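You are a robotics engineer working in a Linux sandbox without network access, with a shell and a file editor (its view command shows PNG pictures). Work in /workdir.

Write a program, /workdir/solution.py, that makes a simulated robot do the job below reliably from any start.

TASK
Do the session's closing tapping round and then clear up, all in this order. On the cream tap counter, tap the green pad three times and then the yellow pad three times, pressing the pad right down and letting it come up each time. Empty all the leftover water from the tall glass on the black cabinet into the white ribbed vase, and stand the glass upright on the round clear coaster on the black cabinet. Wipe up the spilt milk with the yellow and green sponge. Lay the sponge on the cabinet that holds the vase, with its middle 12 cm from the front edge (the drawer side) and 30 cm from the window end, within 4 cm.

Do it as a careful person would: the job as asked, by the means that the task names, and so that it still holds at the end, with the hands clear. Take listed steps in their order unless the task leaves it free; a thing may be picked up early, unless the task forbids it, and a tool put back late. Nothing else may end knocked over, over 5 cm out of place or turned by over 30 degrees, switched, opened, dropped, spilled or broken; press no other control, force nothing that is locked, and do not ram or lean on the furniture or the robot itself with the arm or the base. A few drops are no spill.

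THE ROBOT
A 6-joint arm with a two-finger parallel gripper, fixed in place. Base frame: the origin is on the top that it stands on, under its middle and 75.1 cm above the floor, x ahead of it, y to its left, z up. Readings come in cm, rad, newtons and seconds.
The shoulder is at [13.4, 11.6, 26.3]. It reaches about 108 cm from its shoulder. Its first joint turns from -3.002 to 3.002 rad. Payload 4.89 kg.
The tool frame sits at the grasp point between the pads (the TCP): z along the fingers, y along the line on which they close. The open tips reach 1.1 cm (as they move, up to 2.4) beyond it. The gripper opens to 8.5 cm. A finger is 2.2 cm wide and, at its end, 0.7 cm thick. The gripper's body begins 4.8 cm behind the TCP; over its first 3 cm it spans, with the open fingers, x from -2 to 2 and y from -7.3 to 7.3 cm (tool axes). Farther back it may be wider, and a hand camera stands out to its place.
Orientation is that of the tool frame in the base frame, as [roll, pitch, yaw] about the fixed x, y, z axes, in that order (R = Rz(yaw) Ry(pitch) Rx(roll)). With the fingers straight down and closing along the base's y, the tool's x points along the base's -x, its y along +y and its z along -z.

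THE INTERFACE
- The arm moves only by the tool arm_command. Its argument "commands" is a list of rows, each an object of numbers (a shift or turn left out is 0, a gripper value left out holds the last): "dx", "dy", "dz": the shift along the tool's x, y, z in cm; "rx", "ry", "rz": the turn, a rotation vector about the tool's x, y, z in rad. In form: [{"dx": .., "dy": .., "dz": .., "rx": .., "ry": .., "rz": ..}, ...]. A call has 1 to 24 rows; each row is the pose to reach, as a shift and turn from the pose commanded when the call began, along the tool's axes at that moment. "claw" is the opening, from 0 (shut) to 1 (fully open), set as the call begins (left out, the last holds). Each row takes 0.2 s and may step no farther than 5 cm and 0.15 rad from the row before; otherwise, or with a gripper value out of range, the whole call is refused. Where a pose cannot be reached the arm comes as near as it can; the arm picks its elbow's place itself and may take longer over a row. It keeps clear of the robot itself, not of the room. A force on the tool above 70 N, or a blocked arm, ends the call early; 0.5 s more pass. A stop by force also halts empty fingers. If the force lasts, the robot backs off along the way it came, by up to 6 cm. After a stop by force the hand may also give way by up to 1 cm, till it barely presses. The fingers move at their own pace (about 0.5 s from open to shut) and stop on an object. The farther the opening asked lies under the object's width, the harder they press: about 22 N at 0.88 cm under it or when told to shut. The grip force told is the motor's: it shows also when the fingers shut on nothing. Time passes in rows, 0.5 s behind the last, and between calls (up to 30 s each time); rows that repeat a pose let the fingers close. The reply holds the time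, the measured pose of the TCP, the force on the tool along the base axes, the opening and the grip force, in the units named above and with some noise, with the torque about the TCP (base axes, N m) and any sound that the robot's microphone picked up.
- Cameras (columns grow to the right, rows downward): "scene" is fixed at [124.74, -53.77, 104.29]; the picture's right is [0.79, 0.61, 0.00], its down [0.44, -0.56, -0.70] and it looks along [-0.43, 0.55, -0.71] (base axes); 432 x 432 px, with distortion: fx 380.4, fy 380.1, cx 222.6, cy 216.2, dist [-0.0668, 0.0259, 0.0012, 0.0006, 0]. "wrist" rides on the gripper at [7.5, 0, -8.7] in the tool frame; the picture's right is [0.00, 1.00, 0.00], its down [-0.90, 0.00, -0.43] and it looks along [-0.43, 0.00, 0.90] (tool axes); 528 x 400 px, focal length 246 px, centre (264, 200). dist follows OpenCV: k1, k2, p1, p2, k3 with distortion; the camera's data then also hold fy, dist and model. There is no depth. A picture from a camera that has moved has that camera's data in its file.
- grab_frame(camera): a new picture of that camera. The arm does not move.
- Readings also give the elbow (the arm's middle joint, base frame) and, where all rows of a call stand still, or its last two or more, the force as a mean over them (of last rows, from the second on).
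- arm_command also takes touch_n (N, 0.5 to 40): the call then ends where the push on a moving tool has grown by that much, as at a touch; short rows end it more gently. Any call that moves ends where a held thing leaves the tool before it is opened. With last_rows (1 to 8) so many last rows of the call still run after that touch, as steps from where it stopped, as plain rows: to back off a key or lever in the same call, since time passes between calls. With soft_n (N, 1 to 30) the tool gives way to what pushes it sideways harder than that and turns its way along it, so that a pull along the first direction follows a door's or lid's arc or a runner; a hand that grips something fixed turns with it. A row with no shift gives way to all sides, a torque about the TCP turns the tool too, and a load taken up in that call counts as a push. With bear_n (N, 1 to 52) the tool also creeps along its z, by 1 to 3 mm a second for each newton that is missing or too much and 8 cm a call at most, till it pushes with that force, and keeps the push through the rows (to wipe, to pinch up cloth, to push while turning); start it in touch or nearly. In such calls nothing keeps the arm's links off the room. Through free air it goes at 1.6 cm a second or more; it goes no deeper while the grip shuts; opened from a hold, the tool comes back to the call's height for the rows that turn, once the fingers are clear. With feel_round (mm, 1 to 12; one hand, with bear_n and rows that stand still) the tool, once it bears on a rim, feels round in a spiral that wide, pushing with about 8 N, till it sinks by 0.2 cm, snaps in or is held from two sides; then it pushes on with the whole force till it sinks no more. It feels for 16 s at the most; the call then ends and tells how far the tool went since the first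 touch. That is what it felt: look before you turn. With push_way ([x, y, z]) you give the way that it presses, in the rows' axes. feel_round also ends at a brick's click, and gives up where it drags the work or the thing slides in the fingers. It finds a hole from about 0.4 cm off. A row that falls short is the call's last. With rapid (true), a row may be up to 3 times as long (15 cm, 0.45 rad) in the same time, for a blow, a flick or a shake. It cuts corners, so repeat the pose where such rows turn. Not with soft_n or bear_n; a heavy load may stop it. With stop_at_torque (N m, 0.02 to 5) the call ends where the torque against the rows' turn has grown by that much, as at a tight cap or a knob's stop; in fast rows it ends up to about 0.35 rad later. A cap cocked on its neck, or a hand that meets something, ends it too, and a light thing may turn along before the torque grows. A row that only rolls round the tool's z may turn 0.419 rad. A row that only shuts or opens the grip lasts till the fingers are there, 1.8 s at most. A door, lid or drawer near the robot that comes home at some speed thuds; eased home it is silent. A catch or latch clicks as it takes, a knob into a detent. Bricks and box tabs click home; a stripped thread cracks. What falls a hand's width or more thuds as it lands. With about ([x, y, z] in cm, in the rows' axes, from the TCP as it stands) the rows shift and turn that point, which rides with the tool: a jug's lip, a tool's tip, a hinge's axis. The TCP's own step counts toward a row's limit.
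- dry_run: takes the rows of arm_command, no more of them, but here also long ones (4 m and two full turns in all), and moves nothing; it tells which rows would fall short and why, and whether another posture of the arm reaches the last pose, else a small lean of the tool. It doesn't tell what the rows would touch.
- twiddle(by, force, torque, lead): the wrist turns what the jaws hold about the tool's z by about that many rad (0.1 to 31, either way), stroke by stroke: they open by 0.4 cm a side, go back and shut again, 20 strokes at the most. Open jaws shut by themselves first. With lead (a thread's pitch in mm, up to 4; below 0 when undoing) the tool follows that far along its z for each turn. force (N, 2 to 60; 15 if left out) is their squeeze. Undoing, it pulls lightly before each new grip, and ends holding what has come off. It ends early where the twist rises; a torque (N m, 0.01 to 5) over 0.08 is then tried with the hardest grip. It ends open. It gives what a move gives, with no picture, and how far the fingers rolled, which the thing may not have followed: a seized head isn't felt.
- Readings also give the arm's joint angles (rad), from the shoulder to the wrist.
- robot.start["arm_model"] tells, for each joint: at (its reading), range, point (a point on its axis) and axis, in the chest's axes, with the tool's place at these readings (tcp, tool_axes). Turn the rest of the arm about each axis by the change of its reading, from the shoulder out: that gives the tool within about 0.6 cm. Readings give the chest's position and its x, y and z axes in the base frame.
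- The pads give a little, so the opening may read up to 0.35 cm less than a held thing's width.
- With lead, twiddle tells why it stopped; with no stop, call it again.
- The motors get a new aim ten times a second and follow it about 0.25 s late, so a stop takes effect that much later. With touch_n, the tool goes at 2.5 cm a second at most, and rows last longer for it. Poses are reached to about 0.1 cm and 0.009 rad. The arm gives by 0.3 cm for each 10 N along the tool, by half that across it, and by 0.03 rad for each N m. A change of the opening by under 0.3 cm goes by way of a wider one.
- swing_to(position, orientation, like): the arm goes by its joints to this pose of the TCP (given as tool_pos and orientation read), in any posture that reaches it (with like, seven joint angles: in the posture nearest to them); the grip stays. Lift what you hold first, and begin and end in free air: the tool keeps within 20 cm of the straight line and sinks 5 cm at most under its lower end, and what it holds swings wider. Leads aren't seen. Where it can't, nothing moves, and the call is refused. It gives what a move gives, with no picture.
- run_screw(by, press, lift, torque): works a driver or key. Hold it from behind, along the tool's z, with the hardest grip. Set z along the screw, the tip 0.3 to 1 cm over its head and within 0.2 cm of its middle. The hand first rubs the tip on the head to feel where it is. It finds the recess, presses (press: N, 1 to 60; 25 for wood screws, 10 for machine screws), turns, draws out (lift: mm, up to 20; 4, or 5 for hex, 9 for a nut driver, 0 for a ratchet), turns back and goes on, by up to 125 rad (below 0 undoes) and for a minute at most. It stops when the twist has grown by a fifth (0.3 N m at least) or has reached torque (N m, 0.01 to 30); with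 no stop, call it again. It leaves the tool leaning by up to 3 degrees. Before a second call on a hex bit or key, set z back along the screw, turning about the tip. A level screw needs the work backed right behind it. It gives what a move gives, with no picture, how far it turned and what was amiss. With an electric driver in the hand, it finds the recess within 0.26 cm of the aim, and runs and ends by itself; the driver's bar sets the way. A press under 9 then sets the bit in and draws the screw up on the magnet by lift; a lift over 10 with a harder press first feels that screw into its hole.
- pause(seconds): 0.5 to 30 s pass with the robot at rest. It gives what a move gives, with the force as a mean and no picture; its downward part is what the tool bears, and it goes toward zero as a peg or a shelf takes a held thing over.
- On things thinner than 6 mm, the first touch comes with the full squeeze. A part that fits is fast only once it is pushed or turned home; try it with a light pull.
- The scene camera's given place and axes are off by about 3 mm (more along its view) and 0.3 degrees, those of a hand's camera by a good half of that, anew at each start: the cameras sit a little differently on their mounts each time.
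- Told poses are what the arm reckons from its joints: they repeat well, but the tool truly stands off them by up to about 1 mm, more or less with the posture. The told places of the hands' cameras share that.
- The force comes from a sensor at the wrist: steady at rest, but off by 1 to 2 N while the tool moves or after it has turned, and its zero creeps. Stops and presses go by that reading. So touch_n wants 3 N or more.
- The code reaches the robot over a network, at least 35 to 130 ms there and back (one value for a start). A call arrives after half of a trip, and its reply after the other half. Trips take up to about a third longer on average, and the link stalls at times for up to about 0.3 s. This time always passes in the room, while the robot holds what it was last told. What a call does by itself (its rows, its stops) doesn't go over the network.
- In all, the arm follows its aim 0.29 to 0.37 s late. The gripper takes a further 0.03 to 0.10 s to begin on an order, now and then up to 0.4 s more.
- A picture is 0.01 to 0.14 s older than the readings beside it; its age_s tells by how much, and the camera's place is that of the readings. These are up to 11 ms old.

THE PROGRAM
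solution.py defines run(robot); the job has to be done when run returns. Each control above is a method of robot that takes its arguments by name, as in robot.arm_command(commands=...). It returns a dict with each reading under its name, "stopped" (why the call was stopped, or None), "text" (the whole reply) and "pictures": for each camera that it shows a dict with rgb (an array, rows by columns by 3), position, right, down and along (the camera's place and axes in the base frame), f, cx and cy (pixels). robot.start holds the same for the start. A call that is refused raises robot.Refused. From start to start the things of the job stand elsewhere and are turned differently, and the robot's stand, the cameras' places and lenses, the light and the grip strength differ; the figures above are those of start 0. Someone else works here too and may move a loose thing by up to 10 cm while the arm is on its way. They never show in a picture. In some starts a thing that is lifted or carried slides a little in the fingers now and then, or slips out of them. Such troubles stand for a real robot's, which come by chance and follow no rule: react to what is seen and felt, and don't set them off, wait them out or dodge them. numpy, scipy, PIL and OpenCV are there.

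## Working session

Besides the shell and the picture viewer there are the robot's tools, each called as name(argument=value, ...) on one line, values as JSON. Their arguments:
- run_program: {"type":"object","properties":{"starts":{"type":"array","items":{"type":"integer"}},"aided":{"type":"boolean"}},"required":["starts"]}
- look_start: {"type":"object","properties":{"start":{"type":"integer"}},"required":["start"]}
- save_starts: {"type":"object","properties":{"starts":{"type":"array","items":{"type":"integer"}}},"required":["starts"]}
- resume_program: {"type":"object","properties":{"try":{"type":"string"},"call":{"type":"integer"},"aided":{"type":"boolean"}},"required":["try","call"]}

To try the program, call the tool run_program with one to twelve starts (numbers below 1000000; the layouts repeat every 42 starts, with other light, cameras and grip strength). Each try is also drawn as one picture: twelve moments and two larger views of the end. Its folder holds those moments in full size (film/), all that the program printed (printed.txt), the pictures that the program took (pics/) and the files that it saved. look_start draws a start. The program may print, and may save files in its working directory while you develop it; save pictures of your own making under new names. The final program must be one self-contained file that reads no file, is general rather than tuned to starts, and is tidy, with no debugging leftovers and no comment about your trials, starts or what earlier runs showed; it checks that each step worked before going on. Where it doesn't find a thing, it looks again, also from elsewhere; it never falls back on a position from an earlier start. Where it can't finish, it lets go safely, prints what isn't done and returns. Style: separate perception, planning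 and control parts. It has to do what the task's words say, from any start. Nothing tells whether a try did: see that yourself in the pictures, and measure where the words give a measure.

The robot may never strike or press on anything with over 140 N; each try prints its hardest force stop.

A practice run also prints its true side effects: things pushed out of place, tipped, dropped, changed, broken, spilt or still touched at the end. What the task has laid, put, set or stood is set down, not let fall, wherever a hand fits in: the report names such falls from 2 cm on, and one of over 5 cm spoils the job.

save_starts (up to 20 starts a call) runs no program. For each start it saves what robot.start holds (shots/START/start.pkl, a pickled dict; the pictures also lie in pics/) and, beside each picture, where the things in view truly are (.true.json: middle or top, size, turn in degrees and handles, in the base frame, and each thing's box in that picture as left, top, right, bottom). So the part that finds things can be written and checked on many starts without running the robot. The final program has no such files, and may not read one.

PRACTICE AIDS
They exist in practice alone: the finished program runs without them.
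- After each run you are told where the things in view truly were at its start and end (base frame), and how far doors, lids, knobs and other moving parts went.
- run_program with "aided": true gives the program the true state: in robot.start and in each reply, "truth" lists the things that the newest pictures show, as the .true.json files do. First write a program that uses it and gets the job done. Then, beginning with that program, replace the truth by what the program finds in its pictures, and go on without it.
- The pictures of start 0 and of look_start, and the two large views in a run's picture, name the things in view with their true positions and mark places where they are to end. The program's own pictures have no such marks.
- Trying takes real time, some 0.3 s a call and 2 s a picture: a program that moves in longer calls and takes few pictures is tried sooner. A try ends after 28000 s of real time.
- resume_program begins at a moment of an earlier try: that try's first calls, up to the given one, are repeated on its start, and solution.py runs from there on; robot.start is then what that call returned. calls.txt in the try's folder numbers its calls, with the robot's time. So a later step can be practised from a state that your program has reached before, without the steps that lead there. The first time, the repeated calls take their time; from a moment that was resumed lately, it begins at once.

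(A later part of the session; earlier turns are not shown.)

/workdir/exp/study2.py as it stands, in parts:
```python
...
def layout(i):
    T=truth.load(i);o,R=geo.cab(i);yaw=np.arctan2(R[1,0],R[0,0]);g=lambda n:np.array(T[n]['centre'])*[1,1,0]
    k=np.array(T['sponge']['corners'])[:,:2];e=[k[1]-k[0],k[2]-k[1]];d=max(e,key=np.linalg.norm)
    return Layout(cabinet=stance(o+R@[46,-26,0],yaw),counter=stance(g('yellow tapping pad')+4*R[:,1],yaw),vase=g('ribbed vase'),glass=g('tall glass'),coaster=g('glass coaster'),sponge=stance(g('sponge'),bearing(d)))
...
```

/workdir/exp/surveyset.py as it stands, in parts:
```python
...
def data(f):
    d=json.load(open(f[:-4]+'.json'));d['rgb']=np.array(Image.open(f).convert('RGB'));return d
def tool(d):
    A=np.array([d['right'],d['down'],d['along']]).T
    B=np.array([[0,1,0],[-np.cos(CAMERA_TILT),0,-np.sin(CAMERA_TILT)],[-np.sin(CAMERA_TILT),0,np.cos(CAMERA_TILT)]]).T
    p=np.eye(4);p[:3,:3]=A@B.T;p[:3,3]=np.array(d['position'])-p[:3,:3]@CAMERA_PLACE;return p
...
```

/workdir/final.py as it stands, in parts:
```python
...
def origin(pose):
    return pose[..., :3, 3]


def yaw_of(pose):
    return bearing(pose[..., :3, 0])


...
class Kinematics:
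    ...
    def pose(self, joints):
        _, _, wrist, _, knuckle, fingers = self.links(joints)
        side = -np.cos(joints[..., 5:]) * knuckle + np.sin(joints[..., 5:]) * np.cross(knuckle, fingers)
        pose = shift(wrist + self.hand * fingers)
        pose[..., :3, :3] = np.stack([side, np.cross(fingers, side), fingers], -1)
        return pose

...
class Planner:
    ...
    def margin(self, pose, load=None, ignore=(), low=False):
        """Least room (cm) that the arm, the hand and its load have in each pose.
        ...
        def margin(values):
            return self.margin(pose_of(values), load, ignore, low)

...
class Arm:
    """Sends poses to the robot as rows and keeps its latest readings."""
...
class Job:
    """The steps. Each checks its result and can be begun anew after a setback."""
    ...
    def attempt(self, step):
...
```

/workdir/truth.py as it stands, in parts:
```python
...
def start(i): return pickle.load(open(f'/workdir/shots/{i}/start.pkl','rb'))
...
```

run_program(starts=[772339,179773,496244,741629,90208,568709,814256,846051,743356,353650,314227,800767])

```text
start 772339: the program ran to its end; ended at 312 s after 164 calls; force stops 0; side effects: none; picture: runs/044_start772339/film.png
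truly, at the start (base frame, cm): green tapping pad middle [47.5, -9.0, 4.3], slid to -0.0 (shut 0.0, open 0.6); yellow tapping pad middle [54.5, -9.0, 4.3], slid to -0.0 (shut 0.0, open 0.6); tall glass middle [82.6, 4.9, 7.9], turned -176.0 degrees; ribbed vase middle [106.0, 12.9, 13.6], turned 0.0 degrees; glass coaster middle [70.5, 29.5, 0.5], turned -100.0 degrees; sponge middle [109.4, -8.5, 1.6]; right cabinet top top [77.9, 8.0, 0.0], turned 0.0 degrees
truly, at the end (base frame, cm): green tapping pad middle [47.5, -9.0, 4.3], slid to -0.0 (shut 0.0, open 0.6); yellow tapping pad middle [54.5, -9.0, 4.3], slid to -0.0 (shut 0.0, open 0.6); tall glass middle [70.5, 29.9, 8.4], turned -170.0 degrees; ribbed vase middle [106.0, 12.9, 13.6], turned 0.0 degrees; glass coaster middle [70.5, 29.5, 0.5], turned -100.0 degrees; sponge middle [94.1, -5.6, 1.6]; right cabinet top top [77.9, 8.0, 0.0], turned 0.0 degrees; red tapping pad middle [61.5, -9.0, 4.3], slid to -0.0 (shut 0.0, open 0.6); zero button middle [59.8, -2.2, 4.2], slid to -0.0 (shut 0.0, open 0.6); tap counter middle [54.5, -5.0, 1.8], turned 0.0 degrees
truly, parts that move: green tapping pad slides from 0 (shut) to 6 (open) mm: -0 at the start, -0 to 6 on the way, -0 at the end; yellow tapping pad slides from 0 (shut) to 6 (open) mm: -0 at the start, -0 to 6 on the way, -0 at the end; zero button slides from 0 (shut) to 6 (open) mm: -0 at the start, -0 to -0 on the way, -0 at the end; counter pointer turns from 0 (shut) to 243 (open) degrees: 0 at the start, 0 to 72.9 on the way, 72.9 at the end; red tapping pad slides from 0 (shut) to 6 (open) mm: -0 at the start, -0 to -0 on the way, -0 at the end; right cabinet upper drawer slides from 0 (shut) to 400 (open) mm: 0 at the start, 0 to 0 on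 the way, 0 at the end
The job is done.

start 179773: the program ran to its end; ended at 242 s after 141 calls; force stops 0; side effects: none; picture: runs/044_start179773/film.png
truly, at the start (base frame, cm): green tapping pad middle [52.1, -4.0, 4.3], slid to -0.0 (shut 0.0, open 0.6); yellow tapping pad middle [59.1, -4.0, 4.3], slid to -0.0 (shut 0.0, open 0.6); tall glass middle [80.2, 24.4, 7.9], turned -132.0 degrees; ribbed vase middle [110.6, 17.9, 13.6], turned 0.0 degrees; glass coaster middle [61.0, 34.7, 0.5], turned -90.0 degrees; sponge middle [107.2, -2.7, 1.6]; right cabinet top top [82.9, 13.0, 0.0], turned 0.0 degrees
truly, at the end (base frame, cm): green tapping pad middle [52.1, -4.0, 4.3], slid to -0.0 (shut 0.0, open 0.6); yellow tapping pad middle [59.1, -4.0, 4.3], slid to -0.0 (shut 0.0, open 0.6); tall glass middle [61.0, 34.6, 8.4], turned -122.0 degrees; ribbed vase middle [110.6, 17.9, 13.6], turned 0.0 degrees; sponge middle [98.7, -0.5, 1.6]; right cabinet top top [82.9, 13.0, 0.0], turned 0.0 degrees; red tapping pad middle [66.1, -4.0, 4.3], slid to -0.0 (shut 0.0, open 0.6); tap counter middle [59.1, 0.0, 1.8], turned 0.0 degrees
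truly, parts that move: green tapping pad slides from 0 (shut) to 6 (open) mm: -0 at the start, -0 to 6 on the way, -0 at the end; yellow tapping pad slides from 0 (shut) to 6 (open) mm: -0 at the start, -0 to 6 on the way, -0 at the end; zero button slides from 0 (shut) to 6 (open) mm: -0 at the start, -0 to -0 on the way, -0 at the end; red tapping pad slides from 0 (shut) to 6 (open) mm: -0 at the start, -0 to -0 on the way, -0 at the end; counter pointer turns from 0 (shut) to 243 (open) degrees: 0 at the start, 0 to 72.9 on the way, 72.9 at the end; right cabinet upper drawer slides from 0 (shut) to 400 (open) mm: 0 at the start, 0 to 0 on the way, 0 at the end
The job is done.

start 496244: the program ran to its end; ended at 296 s after 162 calls; force stops 3, the hardest at 119 N; side effects: none; picture: runs/044_start496244/film.png
truly, at the start (base frame, cm): green tapping pad middle [44.4, -4.0, 4.3], slid to -0.0 (shut 0.0, open 0.6); yellow tapping pad middle [51.4, -4.0, 4.3], slid to -0.0 (shut 0.0, open 0.6); tall glass middle [82.7, 11.6, 7.9], turned -144.0 degrees; ribbed vase middle [102.9, 17.9, 13.6], turned 0.0 degrees; glass coaster middle [76.3, 27.4, 0.5], turned 57.0 degrees; sponge middle [106.5, -1.1, 1.6]; right cabinet top top [82.9, 13.0, 0.0], turned 0.0 degrees
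truly, at the end (base frame, cm): green tapping pad middle [44.4, -4.0, 4.3], slid to -0.0 (shut 0.0, open 0.6); yellow tapping pad middle [51.4, -4.0, 4.3], slid to -0.0 (shut 0.0, open 0.6); tall glass middle [76.2, 27.4, 8.4], turned -134.0 degrees; ribbed vase middle [102.9, 17.9, 13.6], turned 0.0 degrees; glass coaster middle [76.3, 27.4, 0.5], turned 57.0 degrees; sponge middle [98.3, -0.6, 1.6]; right cabinet top top [82.9, 13.0, 0.0], turned 0.0 degrees; red tapping pad middle [58.4, -4.0, 4.3], slid to -0.0 (shut 0.0, open 0.6); zero button middle [56.7, 2.8, 4.2], slid to -0.0 (shut 0.0, open 0.6)
truly, parts that move: green tapping pad slides from 0 (shut) to 6 (open) mm: -0 at the start, -0 to 6 on the way, -0 at the end; yellow tapping pad slides from 0 (shut) to 6 (open) mm: -0 at the start, -0 to 6 on the way, -0 at the end; red tapping pad slides from 0 (shut) to 6 (open) mm: -0 at the start, -0 to -0 on the way, -0 at the end; zero button slides from 0 (shut) to 6 (open) mm: -0 at the start, -0 to -0 on the way, -0 at the end; counter pointer turns from 0 (shut) to 243 (open) degrees: 0 at the start, 0 to 72.9 on the way, 72.9 at the end; right cabinet upper drawer slides from 0 (shut) to 400 (open) mm: 0 at the start, 0 to 0 on the way, 0 at the end
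The job is done.

start 741629: the program ran to its end; ended at 274 s after 155 calls; force stops 0; side effects: none; picture: runs/044_start741629/film.png
truly, at the start (base frame, cm): green tapping pad middle [39.7, -9.0, 4.3], slid to -0.0 (shut 0.0, open 0.6); yellow tapping pad middle [46.7, -9.0, 4.3], slid to -0.0 (shut 0.0, open 0.6); tall glass middle [48.2, 11.8, 7.9], turned -16.0 degrees; ribbed vase middle [98.2, 12.9, 13.6], turned 0.0 degrees; glass coaster middle [38.4, 25.5, 0.5], turned -83.0 degrees; sponge middle [102.8, -7.9, 1.6]; right cabinet top top [77.9, 8.0, 0.0], turned 0.0 degrees
truly, at the end (base frame, cm): green tapping pad middle [39.7, -9.0, 4.3], slid to -0.0 (shut 0.0, open 0.6); tall glass middle [38.2, 25.5, 8.4], turned 29.0 degrees; ribbed vase middle [98.2, 12.9, 13.6], turned 0.0 degrees; sponge middle [94.2, -5.3, 1.6]; right cabinet top top [77.9, 8.0, 0.0], turned 0.0 degrees
truly, parts that move: green tapping pad slides from 0 (shut) to 6 (open) mm: -0 at the start, -0 to 6 on the way, -0 at the end; yellow tapping pad slides from 0 (shut) to 6 (open) mm: -0 at the start, -0 to 6 on the way, -0 at the end; red tapping pad slides from 0 (shut) to 6 (open) mm: -0 at the start, -0 to -0 on the way, -0 at the end; zero button slides from 0 (shut) to 6 (open) mm: -0 at the start, -0 to -0 on the way, -0 at the end; counter pointer turns from 0 (shut) to 243 (open) degrees: 0 at the start, 0 to 72.9 on the way, 72.9 at the end; right cabinet upper drawer slides from 0 (shut) to 400 (open) mm: 0 at the start, 0 to 0 on the way, 0 at the end
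The job is done.

start 90208: the program ran to its end; ended at 280 s after 157 calls; force stops 0; side effects: none; picture: runs/044_start90208/film.png
truly, at the start (base frame, cm): green tapping pad middle [51.5, -4.0, 4.3], slid to -0.0 (shut 0.0, open 0.6); yellow tapping pad middle [58.5, -4.0, 4.3], slid to -0.0 (shut 0.0, open 0.6); tall glass middle [79.6, 21.5, 7.9], turned 39.0 degrees; ribbed vase middle [109.9, 17.9, 13.6], turned 0.0 degrees; glass coaster middle [59.3, 16.4, 0.5], turned 61.0 degrees; sponge middle [105.9, -2.1, 1.6]; right cabinet top top [87.9, 13.0, 0.0], turned 0.0 degrees
truly, at the end (base frame, cm): tall glass middle [59.3, 16.8, 8.4], turned -27.0 degrees; ribbed vase middle [109.9, 17.9, 13.6], turned 0.0 degrees; sponge middle [103.6, -0.3, 1.6]; right cabinet top top [87.9, 13.0, 0.0], turned 0.0 degrees; zero button middle [63.8, 2.8, 4.2], slid to -0.0 (shut 0.0, open 0.6); tap counter middle [58.5, 0.0, 1.8], turned 0.0 degrees
truly, parts that move: green tapping pad slides from 0 (shut) to 6 (open) mm: -0 at the start, -0 to 6 on the way, -0 at the end; yellow tapping pad slides from 0 (shut) to 6 (open) mm: -0 at the start, -0 to 6 on the way, -0 at the end; zero button slides from 0 (shut) to 6 (open) mm: -0 at the start, -0 to -0 on the way, -0 at the end; red tapping pad slides from 0 (shut) to 6 (open) mm: -0 at the start, -0 to -0 on the way, -0 at the end; counter pointer turns from 0 (shut) to 243 (open) degrees: 0 at the start, 0 to 72.9 on the way, 72.9 at the end; right cabinet upper drawer slides from 0 (shut) to 400 (open) mm: 0 at the start, 0 to 0 on the way, 0 at the end
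The job is done.

start 568709: the program ran to its end; ended at 244 s after 140 calls; force stops 0; side effects: none; picture: runs/044_start568709/film.png
truly, at the start (base frame, cm): green tapping pad middle [48.2, -4.0, 4.3], slid to -0.0 (shut 0.0, open 0.6); yellow tapping pad middle [55.2, -4.0, 4.3], slid to -0.0 (shut 0.0, open 0.6); tall glass middle [68.8, 31.4, 7.9], turned -166.0 degrees; ribbed vase middle [108.3, 16.6, 13.6], turned -90.0 degrees; glass coaster middle [52.2, 28.5, 0.5], turned 92.0 degrees; sponge middle [106.5, 0.0, 1.6]; right cabinet top top [77.9, 13.0, 0.0], turned 0.0 degrees
truly, at the end (base frame, cm): green tapping pad middle [48.2, -4.0, 4.3], slid to -0.0 (shut 0.0, open 0.6); yellow tapping pad middle [55.2, -4.0, 4.3], slid to -0.0 (shut 0.0, open 0.6); tall glass middle [51.8, 28.6, 8.4], turned -156.0 degrees; ribbed vase middle [108.3, 16.6, 13.6], turned -90.0 degrees; glass coaster middle [52.2, 28.5, 0.5], turned 93.0 degrees; sponge middle [94.0, -0.3, 1.6]; right cabinet top top [77.9, 13.0, 0.0], turned 0.0 degrees; red tapping pad middle [62.2, -4.0, 4.3], slid to -0.0 (shut 0.0, open 0.6); tap counter middle [55.2, 0.0, 1.8], turned 0.0 degrees
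truly, parts that move: green tapping pad slides from 0 (shut) to 6 (open) mm: -0 at the start, -0 to 6 on the way, -0 at the end; yellow tapping pad slides from 0 (shut) to 6 (open) mm: -0 at the start, -0 to 6 on the way, -0 at the end; zero button slides from 0 (shut) to 6 (open) mm: -0 at the start, -0 to -0 on the way, -0 at the end; red tapping pad slides from 0 (shut) to 6 (open) mm: -0 at the start, -0 to -0 on the way, -0 at the end; counter pointer turns from 0 (shut) to 243 (open) degrees: 0 at the start, 0 to 72.9 on the way, 72.9 at the end; right cabinet upper drawer slides from 0 (shut) to 400 (open) mm: 0 at the start, 0 to 0 on the way, 0 at the end
The job is done.

start 814256: the program ran to its end; ended at 282 s after 158 calls; force stops 0; side effects: none; picture: runs/044_start814256/film.png
truly, at the start (base frame, cm): green tapping pad middle [45.8, -4.0, 4.3], slid to -0.0 (shut 0.0, open 0.6); yellow tapping pad middle [52.8, -4.0, 4.3], slid to -0.0 (shut 0.0, open 0.6); tall glass middle [83.9, 20.6, 7.9], turned -56.0 degrees; ribbed vase middle [104.2, 17.9, 13.6], turned 0.0 degrees; glass coaster middle [51.1, 29.5, 0.5], turned 25.0 degrees; sponge middle [101.0, 0.9, 1.6]; right cabinet top top [82.9, 13.0, 0.0], turned 0.0 degrees
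truly, at the end (base frame, cm): green tapping pad middle [45.8, -4.0, 4.3], slid to -0.0 (shut 0.0, open 0.6); yellow tapping pad middle [52.8, -4.0, 4.3], slid to -0.0 (shut 0.0, open 0.6); tall glass middle [51.1, 29.7, 8.4], turned -22.0 degrees; ribbed vase middle [104.2, 17.9, 13.6], turned 0.0 degrees; glass coaster middle [51.1, 29.5, 0.5], turned 25.0 degrees; sponge middle [98.4, -0.3, 1.6]; right cabinet top top [82.9, 13.0, 0.0], turned 0.0 degrees; red tapping pad middle [59.8, -4.0, 4.3], slid to -0.0 (shut 0.0, open 0.6); zero button middle [58.1, 2.8, 4.2], slid to -0.0 (shut 0.0, open 0.6)
truly, parts that move: green tapping pad slides from 0 (shut) to 6 (open) mm: -0 at the start, -0 to 6 on the way, -0 at the end; yellow tapping pad slides from 0 (shut) to 6 (open) mm: -0 at the start, -0 to 6 on the way, -0 at the end; zero button slides from 0 (shut) to 6 (open) mm: -0 at the start, -0 to -0 on the way, -0 at the end; red tapping pad slides from 0 (shut) to 6 (open) mm: -0 at the start, -0 to -0 on the way, -0 at the end; counter pointer turns from 0 (shut) to 243 (open) degrees: 0 at the start, 0 to 72.9 on the way, 72.9 at the end; right cabinet upper drawer slides from 0 (shut) to 400 (open) mm: 0 at the start, 0 to 0 on the way, 0 at the end
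The job is done.

start 846051: the program ran to its end; ended at 244 s after 140 calls; force stops 0; side effects: none; picture: runs/044_start846051/film.png
truly, at the start (base frame, cm): green tapping pad middle [48.1, -9.0, 4.3], slid to -0.0 (shut 0.0, open 0.6); yellow tapping pad middle [55.1, -9.0, 4.3], slid to -0.0 (shut 0.0, open 0.6); tall glass middle [87.6, 21.3, 7.9], turned -25.0 degrees; ribbed vase middle [106.6, 12.9, 13.6], turned 0.0 degrees; glass coaster middle [73.6, 26.5, 0.5], turned 47.0 degrees; sponge middle [106.6, -8.1, 1.6]; right cabinet top top [77.9, 8.0, 0.0], turned 0.0 degrees
truly, at the end (base frame, cm): green tapping pad middle [48.1, -9.0, 4.3], slid to -0.0 (shut 0.0, open 0.6); yellow tapping pad middle [55.1, -9.0, 4.3], slid to -0.0 (shut 0.0, open 0.6); tall glass middle [73.6, 26.3, 8.4], turned 8.0 degrees; ribbed vase middle [106.6, 12.9, 13.6], turned 0.0 degrees; glass coaster middle [73.6, 26.5, 0.5], turned 47.0 degrees; sponge middle [93.3, -5.4, 1.6]; right cabinet top top [77.9, 8.0, 0.0], turned 0.0 degrees; red tapping pad middle [62.1, -9.0, 4.3], slid to -0.0 (shut 0.0, open 0.6); zero button middle [60.4, -2.2, 4.2], slid to -0.0 (shut 0.0, open 0.6); tap counter middle [55.1, -5.0, 1.8], turned 0.0 degrees
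truly, parts that move: green tapping pad slides from 0 (shut) to 6 (open) mm: -0 at the start, -0 to 6 on the way, -0 at the end; yellow tapping pad slides from 0 (shut) to 6 (open) mm: -0 at the start, -0 to 6 on the way, -0 at the end; counter pointer turns from 0 (shut) to 243 (open) degrees: 0 at the start, 0 to 72.9 on the way, 72.9 at the end; red tapping pad slides from 0 (shut) to 6 (open) mm: -0 at the start, -0 to -0 on the way, -0 at the end; zero button slides from 0 (shut) to 6 (open) mm: -0 at the start, -0 to -0 on the way, -0 at the end; right cabinet upper drawer slides from 0 (shut) to 400 (open) mm: 0 at the start, 0 to 0 on the way, 0 at the end
The job is done.

start 743356: the program ran to its end; ended at 270 s after 159 calls; force stops 0; side effects: none; picture: runs/044_start743356/film.png
truly, at the start (base frame, cm): green tapping pad middle [47.5, -4.0, 4.3], slid to -0.0 (shut 0.0, open 0.6); yellow tapping pad middle [54.5, -4.0, 4.3], slid to -0.0 (shut 0.0, open 0.6); tall glass middle [81.7, 13.0, 7.9], turned 36.0 degrees; ribbed vase middle [110.6, 17.9, 13.6], turned 7.0 degrees; glass coaster middle [76.3, 27.1, 0.5], turned -39.0 degrees; sponge middle [110.9, -3.9, 1.6]
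truly, at the end (base frame, cm): green tapping pad middle [47.5, -4.0, 4.3], slid to -0.0 (shut 0.0, open 0.6); yellow tapping pad middle [54.5, -4.0, 4.3], slid to -0.0 (shut 0.0, open 0.6); tall glass middle [76.0, 27.7, 8.4], turned 47.0 degrees; ribbed vase middle [110.6, 17.9, 13.6], turned 7.0 degrees; glass coaster middle [76.3, 27.1, 0.5], turned -39.0 degrees; sponge middle [98.8, -0.4, 1.6]; right cabinet top top [82.9, 13.0, 0.0], turned 0.0 degrees; red tapping pad middle [61.5, -4.0, 4.3], slid to -0.0 (shut 0.0, open 0.6); zero button middle [59.8, 2.8, 4.2], slid to -0.0 (shut 0.0, open 0.6); tap counter middle [54.5, 0.0, 1.8], turned 0.0 degrees
truly, parts that move: green tapping pad slides from 0 (shut) to 6 (open) mm: -0 at the start, -0 to 6 on the way, -0 at the end; yellow tapping pad slides from 0 (shut) to 6 (open) mm: -0 at the start, -0 to 6 on the way, -0 at the end; red tapping pad slides from 0 (shut) to 6 (open) mm: -0 at the start, -0 to -0 on the way, -0 at the end; zero button slides from 0 (shut) to 6 (open) mm: -0 at the start, -0 to -0 on the way, -0 at the end; counter pointer turns from 0 (shut) to 243 (open) degrees: 0 at the start, 0 to 72.9 on the way, 72.9 at the end; right cabinet upper drawer slides from 0 (shut) to 400 (open) mm: 0 at the start, 0 to 0 on the way, 0 at the end
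The job is done.

start 353650: the program ran to its end; ended at 278 s after 156 calls; force stops 0; side effects: none; picture: runs/044_start353650/film.png
truly, at the start (base frame, cm): green tapping pad middle [52.6, -4.0, 4.3], slid to -0.0 (shut 0.0, open 0.6); yellow tapping pad middle [59.6, -4.0, 4.3], slid to -0.0 (shut 0.0, open 0.6); tall glass middle [71.9, 30.6, 7.9], turned 89.0 degrees; ribbed vase middle [111.1, 17.9, 13.6], turned 0.0 degrees; glass coaster middle [54.5, 19.4, 0.5], turned -14.0 degrees; sponge middle [108.8, -0.1, 1.6]; right cabinet top top [82.9, 13.0, 0.0], turned 0.0 degrees
truly, at the end (base frame, cm): green tapping pad middle [52.6, -4.0, 4.3], slid to -0.0 (shut 0.0, open 0.6); tall glass middle [54.2, 19.3, 8.4], turned 115.0 degrees; ribbed vase middle [111.1, 17.9, 13.6], turned 0.0 degrees; sponge middle [98.8, -0.6, 1.6]; right cabinet top top [82.9, 13.0, 0.0], turned 0.0 degrees; red tapping pad middle [66.6, -4.0, 4.3], slid to -0.0 (shut 0.0, open 0.6); tap counter middle [59.6, 0.0, 1.8], turned 0.0 degrees
truly, parts that move: green tapping pad slides from 0 (shut) to 6 (open) mm: -0 at the start, -0 to 6 on the way, -0 at the end; yellow tapping pad slides from 0 (shut) to 6 (open) mm: -0 at the start, -0 to 6 on the way, -0 at the end; red tapping pad slides from 0 (shut) to 6 (open) mm: -0 at the start, -0 to -0 on the way, -0 at the end; zero button slides from 0 (shut) to 6 (open) mm: -0 at the start, -0 to -0 on the way, -0 at the end; counter pointer turns from 0 (shut) to 243 (open) degrees: 0 at the start, 0 to 72.9 on the way, 72.9 at the end; right cabinet upper drawer slides from 0 (shut) to 400 (open) mm: 0 at the start, 0 to 0 on the way, 0 at the end
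The job is done.

start 314227: the program ran to its end; ended at 237 s after 139 calls; force stops 0; side effects: none; picture: runs/044_start314227/film.png
truly, at the start (base frame, cm): green tapping pad middle [21.2, -33.9, 4.3], slid to -0.0 (shut 0.0, open 0.6); yellow tapping pad middle [26.2, -38.9, 4.3], slid to -0.0 (shut 0.0, open 0.6); tall glass middle [61.8, -48.9, 7.9], turned -165.0 degrees; ribbed vase middle [78.0, -59.7, 13.6], turned -45.0 degrees; glass coaster middle [47.1, -10.7, 0.5], turned -16.0 degrees; sponge middle [61.5, -72.9, 1.6]; right cabinet top top [60.8, -49.4, 0.0], turned -45.0 degrees
truly, at the end (base frame, cm): green tapping pad middle [21.2, -33.9, 4.3], slid to -0.0 (shut 0.0, open 0.6); yellow tapping pad middle [26.2, -38.9, 4.3], slid to -0.0 (shut 0.0, open 0.6); tall glass middle [47.2, -10.5, 8.4], turned -116.0 degrees; ribbed vase middle [78.0, -59.7, 13.6], turned -45.0 degrees; sponge middle [61.2, -68.9, 1.6]; right cabinet top top [60.8, -49.4, 0.0], turned -45.0 degrees; red tapping pad middle [31.1, -43.8, 4.3], slid to -0.0 (shut 0.0, open 0.6)
truly, parts that move: green tapping pad slides from 0 (shut) to 6 (open) mm: -0 at the start, -0 to 6 on the way, -0 at the end; yellow tapping pad slides from 0 (shut) to 6 (open) mm: -0 at the start, -0 to 6 on the way, -0 at the end; red tapping pad slides from 0 (shut) to 6 (open) mm: -0 at the start, -0 to -0 on the way, -0 at the end; zero button slides from 0 (shut) to 6 (open) mm: -0 at the start, -0 to -0 on the way, -0 at the end; counter pointer turns from 0 (shut) to 243 (open) degrees: 0 at the start, 0 to 72.9 on the way, 72.9 at the end; right cabinet upper drawer slides from 0 (shut) to 400 (open) mm: 0 at the start, 0 to 0 on the way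, 0 at the end
The job is done.

start 800767: the program ran to its end; ended at 260 s after 148 calls; force stops 0; side effects: none; picture: runs/044_start800767/film.png
truly, at the start (base frame, cm): green tapping pad middle [35.1, -14.0, 4.3], slid to -0.0 (shut 0.0, open 0.6); yellow tapping pad middle [42.1, -14.0, 4.3], slid to -0.0 (shut 0.0, open 0.6); tall glass middle [75.5, 19.5, 7.9], turned 56.0 degrees; ribbed vase middle [94.9, 8.8, 13.6], turned -88.0 degrees; glass coaster middle [69.9, 4.2, 0.5], turned 94.0 degrees; sponge middle [94.7, -12.5, 1.6]; right cabinet top top [72.9, 3.0, 0.0], turned 0.0 degrees
truly, at the end (base frame, cm): green tapping pad middle [35.1, -14.0, 4.3], slid to -0.0 (shut 0.0, open 0.6); yellow tapping pad middle [42.1, -14.0, 4.3], slid to -0.0 (shut 0.0, open 0.6); tall glass middle [69.7, 4.4, 8.4], turned 81.0 degrees; ribbed vase middle [94.9, 8.8, 13.6], turned -88.0 degrees; glass coaster middle [69.9, 4.2, 0.5], turned 94.0 degrees; sponge middle [89.2, -10.4, 1.6]; right cabinet top top [72.9, 3.0, 0.0], turned 0.0 degrees; zero button middle [47.4, -7.2, 4.2], slid to -0.0 (shut 0.0, open 0.6)
truly, parts that move: green tapping pad slides from 0 (shut) to 6 (open) mm: -0 at the start, -0 to 6 on the way, -0 at the end; yellow tapping pad slides from 0 (shut) to 6 (open) mm: -0 at the start, -0 to 6 on the way, -0 at the end; zero button slides from 0 (shut) to 6 (open) mm: -0 at the start, -0 to -0 on the way, -0 at the end; red tapping pad slides from 0 (shut) to 6 (open) mm: -0 at the start, -0 to -0 on the way, -0 at the end; counter pointer turns from 0 (shut) to 243 (open) degrees: 0 at the start, 0 to 72.9 on the way, 72.9 at the end; right cabinet upper drawer slides from 0 (shut) to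 400 (open) mm: 0 at the start, 0 to 0 on the way, 0 at the end
The job is done.
```

```bash
cd /workdir; cat runs/044_start496244/calls.txt | awk '{printf "%s:%s:%s%s ", $1,$2,substr($4,1,1),$5} END{print ""}'; ls runs/044_start496244/pics/*.png | xargs -n1 basename | tr '\n' ' '; ls runs/044_start496244/film; ./py - <<'E'
from exp.surveyset import *
for f in sorted(glob.glob('runs/044_start496244/pics/*wrist.png')):
    p=tool(data(f));print(f[-13:-4],origin(p).round(1),p[:3,2].round(2))
E
```

```text
1:0.1:g 2:0.2:g 3:7.2:a 4:9.8:a 5:12.4:a 6:15.7:a 7:19.4:a 8:19.5:g 9:19.7:g 10:21.9:a 11:22.0:g 12:22.2:g 13:23.6:a 14:26.4:a 15:26.5:g 16:26.6:g 17:32.9:a 18:33.0:g 19:37.8:a 20:39.1:a 21:39.2:g 22:40.9:a 23:44.0:a 24:45.3:a 25:47.1:a 26:47.2:g 27:47.4:g 28:48.8:a 29:49.0:g 30:50.6:a 31:53.9:a 32:55.2:a 33:57.0:a 34:57.1:g 35:57.3:g 36:58.7:a 37:58.8:g 38:60.5:a 39:63.3:a 40:64.6:a 41:66.4:a 42:66.5:g 43:68.3:a 44:68.5:g 45:70.1:a 46:70.2:g 47:71.9:a 48:75.1:a 49:76.4:a 50:78.2:a 51:78.3:g 52:78.5:g 53:79.9:a 54:80.1:g 55:81.7:a 56:84.9:a 57:86.2:a 58:88.0:a 59:88.1:g 60:88.3:g 61:89.7:a 62:89.9:g 63:91.5:a 64:94.5:a 65:95.9:a 66:97.6:a 67:97.8:g 68:100.2:a 69:100.3:g 70:105.0:a 71:105.2:g 72:108.0:a 73:108.1:g 74:110.7:a 75:112.8:a 76:113.0:g 77:114.5:a 78:114.7:g 79:114.9:g 80:120.5:a 81:120.7:g 82:125.7:a 83:125.9:g 84:127.3:a 85:129.4:p 86:132.8:a 87:136.4:p 88:136.6:g 89:140.8:a 90:142.9:p 91:146.8:a 92:146.9:g 93:152.7:a 94:152.8:g 95:155.1:a 96:155.2:g 97:158.7:a 98:158.8:g 99:160.9:a 100:166.4:a 101:168.4:a 102:172.3:a 103:172.5:g 104:174.3:a 105:174.4:g 106:178.9:a 107:182.6:a 108:186.4:a 109:186.5:g 110:188.2:a 111:191.5:a 112:192.7:a 113:193.8:a 114:194.9:a 115:196.1:a 116:197.8:a 117:199.6:a 118:201.6:a 119:206.1:a 120:210.7:a 121:215.2:a 122:216.8:a 123:218.3:a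 124:220.5:p 125:223.8:a 126:225.8:a 127:227.7:a 128:227.8:g 129:229.6:a 130:229.8:g 131:231.4:a 132:231.6:g 133:233.0:a 134:236.4:a 135:237.5:a 136:238.7:a 137:239.8:a 138:240.9:a 139:242.9:a 140:244.6:a 141:244.8:g 142:247.2:a 143:248.7:a 144:250.9:p 145:253.8:a 146:258.1:a 147:262.9:a 148:267.6:a 149:272.4:a 150:273.9:a 151:277.8:a 152:277.9:g 153:278.1:g 154:281.9:a 155:283.4:a 156:285.6:p 157:288.7:a 158:290.8:a 159:292.8:a 160:292.9:g 161:295.9:a 162:296.1:g 
000_scene.png 000_wrist.png 001_scene.png 002_wrist.png 011_wrist.png 012_scene.png 014_wrist.png 015_scene.png 018_wrist.png 019_scene.png 022_scene.png 026_wrist.png 032_wrist.png 033_scene.png 035_wrist.png 041_wrist.png 042_scene.png 044_wrist.png 050_wrist.png 053_scene.png 055_wrist.png 061_wrist.png 062_scene.png 064_wrist.png 070_wrist.png 071_scene.png 073_wrist.png 079_wrist.png 082_scene.png 084_wrist.png 087_wrist.png 090_wrist.png 093_wrist.png 094_scene.png 096_wrist.png 099_wrist.png 105_wrist.png 110_scene.png 112_wrist.png 115_wrist.png 117_wrist.png 123_wrist.png 125_scene.png 130_wrist.png 152_wrist.png 154_scene.png 156_wrist.png 166_scene.png 179_wrist.png 180_scene.png 188_wrist.png 190_wrist.png 00_0s.png
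01_19s.png
02_33s.png
03_54s.png
04_68s.png
05_88s.png
06_108s.png
07_133s.png
08_166s.png
09_224s.png
10_258s.png
11_296s.png
000_wrist [26.7 28.2 59.4] [-0. -0. -1.]
002_wrist [26.7 28.2 59.4] [-0. -0. -1.]
011_wrist [74.5 -0.3 27.5] [-0.49  0.54 -0.68]
014_wrist [84.  -3.7 30.2] [-0.15  0.64 -0.75]
018_wrist [ 92.9 -11.6  36.3] [ 0.27  0.41 -0.87]
026_wrist [44.7 -4.1 12.2] [ 0. -0. -1.]
032_wrist [44.3 -4.2 11.8] [ 0. -0. -1.]
035_wrist [44.3 -4.2 12.1] [-0. -0. -1.]
041_wrist [44.3 -4.1 11.8] [-0. -0. -1.]
044_wrist [44.4 -4.1 12.2] [-0.01  0.01 -1.  ]
050_wrist [44.3 -4.2 11.8] [ 0. -0. -1.]
055_wrist [51.4 -4.1 12.2] [ 0. -0. -1.]
061_wrist [51.5 -4.1 11.8] [-0.  0. -1.]
064_wrist [51.5 -4.1 12.1] [ 0. -0. -1.]
070_wrist [51.5 -4.1 11.9] [ 0. -0. -1.]
073_wrist [51.5 -4.1 12.2] [-0.  0. -1.]
079_wrist [51.5 -4.1 11.8] [-0.   -0.01 -1.  ]
084_wrist [84.9 -0.4 17.6] [-0.15  0.9  -0.41]
087_wrist [84.1  4.6 10.5] [-0.16  0.9  -0.4 ]
090_wrist [82.8 11.3  9.6] [-0.15  0.9  -0.41]
093_wrist [82.8 11.3 10.7] [-0.15  0.9  -0.41]
096_wrist [86.4  3.6 28.7] [ 0.75  0.52 -0.41]
099_wrist [101.    8.7  32.1] [ 0.71 -0.   -0.71]
105_wrist [101.4  11.8  37.3] [ 0.75 -0.63 -0.22]
112_wrist [83.6  7.2 17.2] [-0.31  0.86 -0.41]
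115_wrist [81.9 12.2 16.6] [-0.31  0.86 -0.41]
117_wrist [77.8 23.5 14.5] [-0.31  0.86 -0.41]
123_wrist [80.5 15.7 18. ] [-0.31  0.86 -0.41]
130_wrist [106.5  -1.2   9.2] [ 0.44  0.09 -0.9 ]
152_wrist [94.3  1.4  8.4] [ 0.37  0.06 -0.93]
156_wrist [94.4  1.4  8.8] [ 0.38  0.05 -0.93]
179_wrist [72.8 -5.3 25. ] [-0.31  0.54 -0.78]
188_wrist [98.4 -0.7  8. ] [ 0.35  0.13 -0.93]
190_wrist [ 91.4 -18.2  18.9] [ 0.26  0.64 -0.72]
```

View /workdir/runs/044_start496244/film.png

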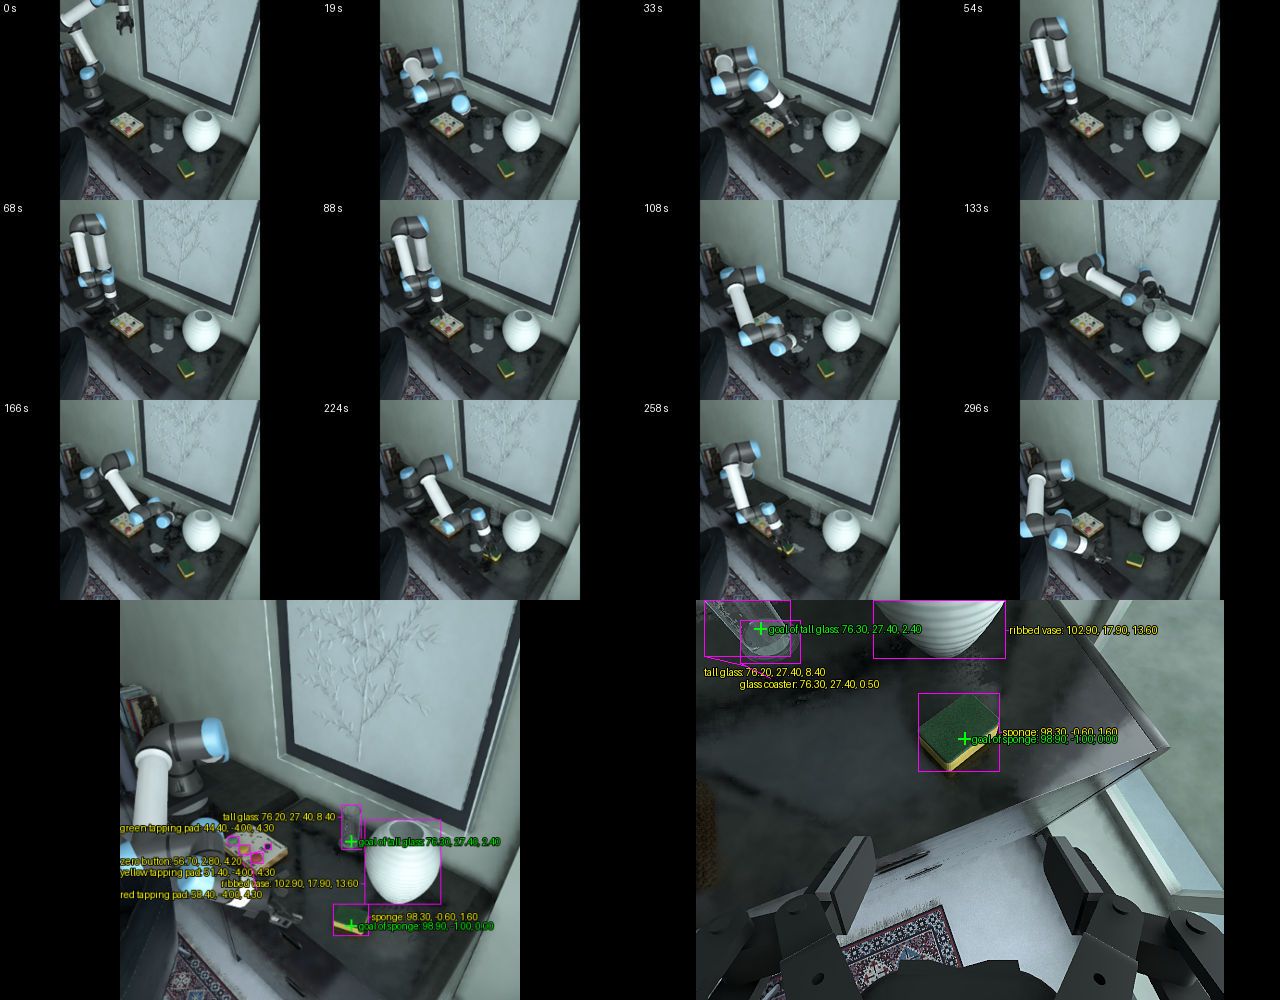

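```bash
cd /workdir; cat > exp/open_wrap.py <<'E'


def run(robot):
    J=Job(robot);rd=Arm.read;sd=Arm.send
    print('start',robot.start['tool_pos'],robot.start['joint angles'])
    def read(A,rep):
        rd(A,rep)
        print(rep['clock'],rep['tool_pos'],rep['joint angles'],'elbow',rep['elbow'],'F',rep['force'],rep['wrist_torque'],'stop',rep['stopped'], rep.get('heard'))
    def send(A,poses,**o):
        import pickle
        SENT.append((A.pose.copy(),poses,copy.deepcopy(J.layout.__dict__)));pickle.dump(SENT,open('sent.pkl','wb'))
        print('  send',len(poses),origin(poses[-1]).round(1),'margin',J.planner.margin(poses).round(1).tolist(),'cab',origin(J.layout.cabinet).round(1),np.degrees(yaw_of(J.layout.cabinet)).round(1))
        return sd(A,poses,**o)
    SENT=[]
    Arm.read,Arm.send=read,send
    J.attempt(J.survey)
E
cat final.py exp/open_wrap.py > solution.py
```

```text
(no output)
```

run_program(starts=[496244], aided=true)

```text
start 496244: the program ran to its end; ended at 28 s after 16 calls; force stops 3, the hardest at 82 N; side effects: sponge was laid on the spill, not wiped over it; picture: runs/045_start496244/film.png
truly, at the start (base frame, cm): green tapping pad middle [44.4, -4.0, 4.3], slid to -0.0 (shut 0.0, open 0.6); yellow tapping pad middle [51.4, -4.0, 4.3], slid to -0.0 (shut 0.0, open 0.6); tall glass middle [82.7, 11.6, 7.9], turned -144.0 degrees; ribbed vase middle [102.9, 17.9, 13.6], turned 0.0 degrees; glass coaster middle [76.3, 27.4, 0.5], turned 57.0 degrees; sponge middle [106.5, -1.1, 1.6]; right cabinet top top [82.9, 13.0, 0.0], turned 0.0 degrees
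truly, at the end (base frame, cm): green tapping pad middle [44.4, -4.0, 4.3], slid to -0.0 (shut 0.0, open 0.6); yellow tapping pad middle [51.4, -4.0, 4.3], slid to -0.0 (shut 0.0, open 0.6); tall glass middle [82.7, 11.6, 7.9], turned -144.0 degrees; ribbed vase middle [102.9, 17.9, 13.6], turned 0.0 degrees; glass coaster middle [76.3, 27.4, 0.5], turned 57.0 degrees; sponge middle [106.5, -1.1, 1.6]
truly, parts that move: green tapping pad slides from 0 (shut) to 6 (open) mm: -0 at the start, -0 to -0 on the way, -0 at the end; yellow tapping pad slides from 0 (shut) to 6 (open) mm: -0 at the start, -0 to -0 on the way, -0 at the end; red tapping pad slides from 0 (shut) to 6 (open) mm: -0 at the start, -0 to -0 on the way, -0 at the end; zero button slides from 0 (shut) to 6 (open) mm: -0 at the start, -0 to -0 on the way, -0 at the end; counter pointer turns from 0 (shut) to 243 (open) degrees: 0 at the start, 0 to 0 on the way, 0 at the end
6.7 59.3] margin [-1.6, -1.3, -0.9, -0.3, 0.1, 0.3] cab [128.6 -12.2   0. ] 0.4
7.3 [27.01, 28.12, 59.4] [0.536, -0.302, 0.0, 1.429, 1.114, 1.567, 0.562] elbow [-5.2, -5.9, 66.9] F [0.0, -0.7, 0.1] [0.09, 0.02, -0.02] stop stopped in row 5: the force on the tool passed its limit at 82 N (the readings are from after the stop); the commanded pose is now the measured one None
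  send 10 [51.2 15.9 47.1] margin [-1.5, -1.3, -0.5, 0.6, 1.4, 1.4, 1.5, 1.5, 1.6, 1.6] cab [128.6 -12.2   0. ] 0.4
10.3 [27.38, 28.01, 59.38] [0.518, -0.298, 0.0, 1.424, 1.107, 1.557, 0.492] elbow [-5.21, -5.6, 66.92] F [-1.8, -0.2, -1.2] [0.04, -0.06, 0.1] stop stopped in row 3: the force on the tool passed its limit at 78 N (the readings are from after the stop); the commanded pose is now the measured one None
  send 5 [37.4 24.2 57.3] margin [-1.1, -0.5, 0.7, 1.5, 1.5] cab [128.6 -12.2   0. ] 0.4
13.1 [27.8, 27.92, 59.35] [0.52, -0.298, 0.0, 1.428, 1.121, 1.571, 0.438] elbow [-5.21, -5.6, 66.92] F [-0.2, 0.3, -0.2] [-0.04, -0.02, -0.04] stop stopped in row 3: the force on the tool passed its limit at 79 N (the readings are from after the stop); the commanded pose is now the measured one None
  send 5 [32.1 25.4 53.9] margin [-1.2, -0.9, -0.3, 0.1, 0.1] cab [128.6 -12.2   0. ] 0.4
16.3 [31.93, 25.28, 53.94] [0.391, -0.126, 0.0, 1.396, 0.935, 1.567, 0.367] elbow [0.8, -1.41, 68.52] F [0.8, 0.9, 0.4] [-0.12, 0.09, 0.0] stop None None
  send 15 [74.3 -0.4 27.6] margin [0.4, 0.6, 1.3, 1.5, 1.5, 1.6, 1.8, 1.9, 2.1, 2.3, 2.4, 2.6, 2.8, 2.9, 2.9] cab [128.6 -12.2   0. ] 0.4
20.2 [74.28, -0.49, 27.72] [-0.332, 0.915, 0.0, 0.682, 0.848, 1.216, 0.365] elbow [38.09, -10.32, 52.21] F [0.0, 2.1, 1.5] [-0.33, -0.09, 0.12] stop None None
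  send 7 [83.9 -3.7 30.1] margin [2.9, 3.0, 3.0, 3.0, 3.0, 3.0, 3.0] cab [128.6 -12.2   0. ] 0.4
22.7 [83.96, -3.59, 30.17] [-0.389, 0.951, 0.0, 0.571, 1.054, 1.007, 0.805] elbow [38.31, -12.5, 51.01] F [-0.3, 2.2, 0.0] [-0.25, -0.03, 0.04] stop None None
  send 9 [ 90.8 -11.3  27.7] margin [3.0, 3.0, 3.0, 3.0, 3.1, 3.1, 3.1, 3.1, 3.1] cab [128.6 -12.2   0. ] 0.4
25.6 [90.72, -11.33, 27.72] [-0.415, 0.979, 0.0, 0.579, 1.452, 1.127, 1.564] elbow [38.61, -13.61, 50.01] F [-1.3, 3.0, -1.3] [-0.34, -0.18, -0.01] stop None None
  send 4 [ 92.8 -11.5  36.2] margin [3.0, 3.0, 2.9, 2.9] cab [128.6 -12.2   0. ] 0.4
27.1 [92.82, -11.52, 36.23] [-0.424, 0.894, 0.0, 0.588, 1.564, 1.061, 1.738] elbow [36.49, -12.99, 52.9] F [-2.1, 2.2, -1.0] [-0.23, -0.29, -0.11] stop None None
```

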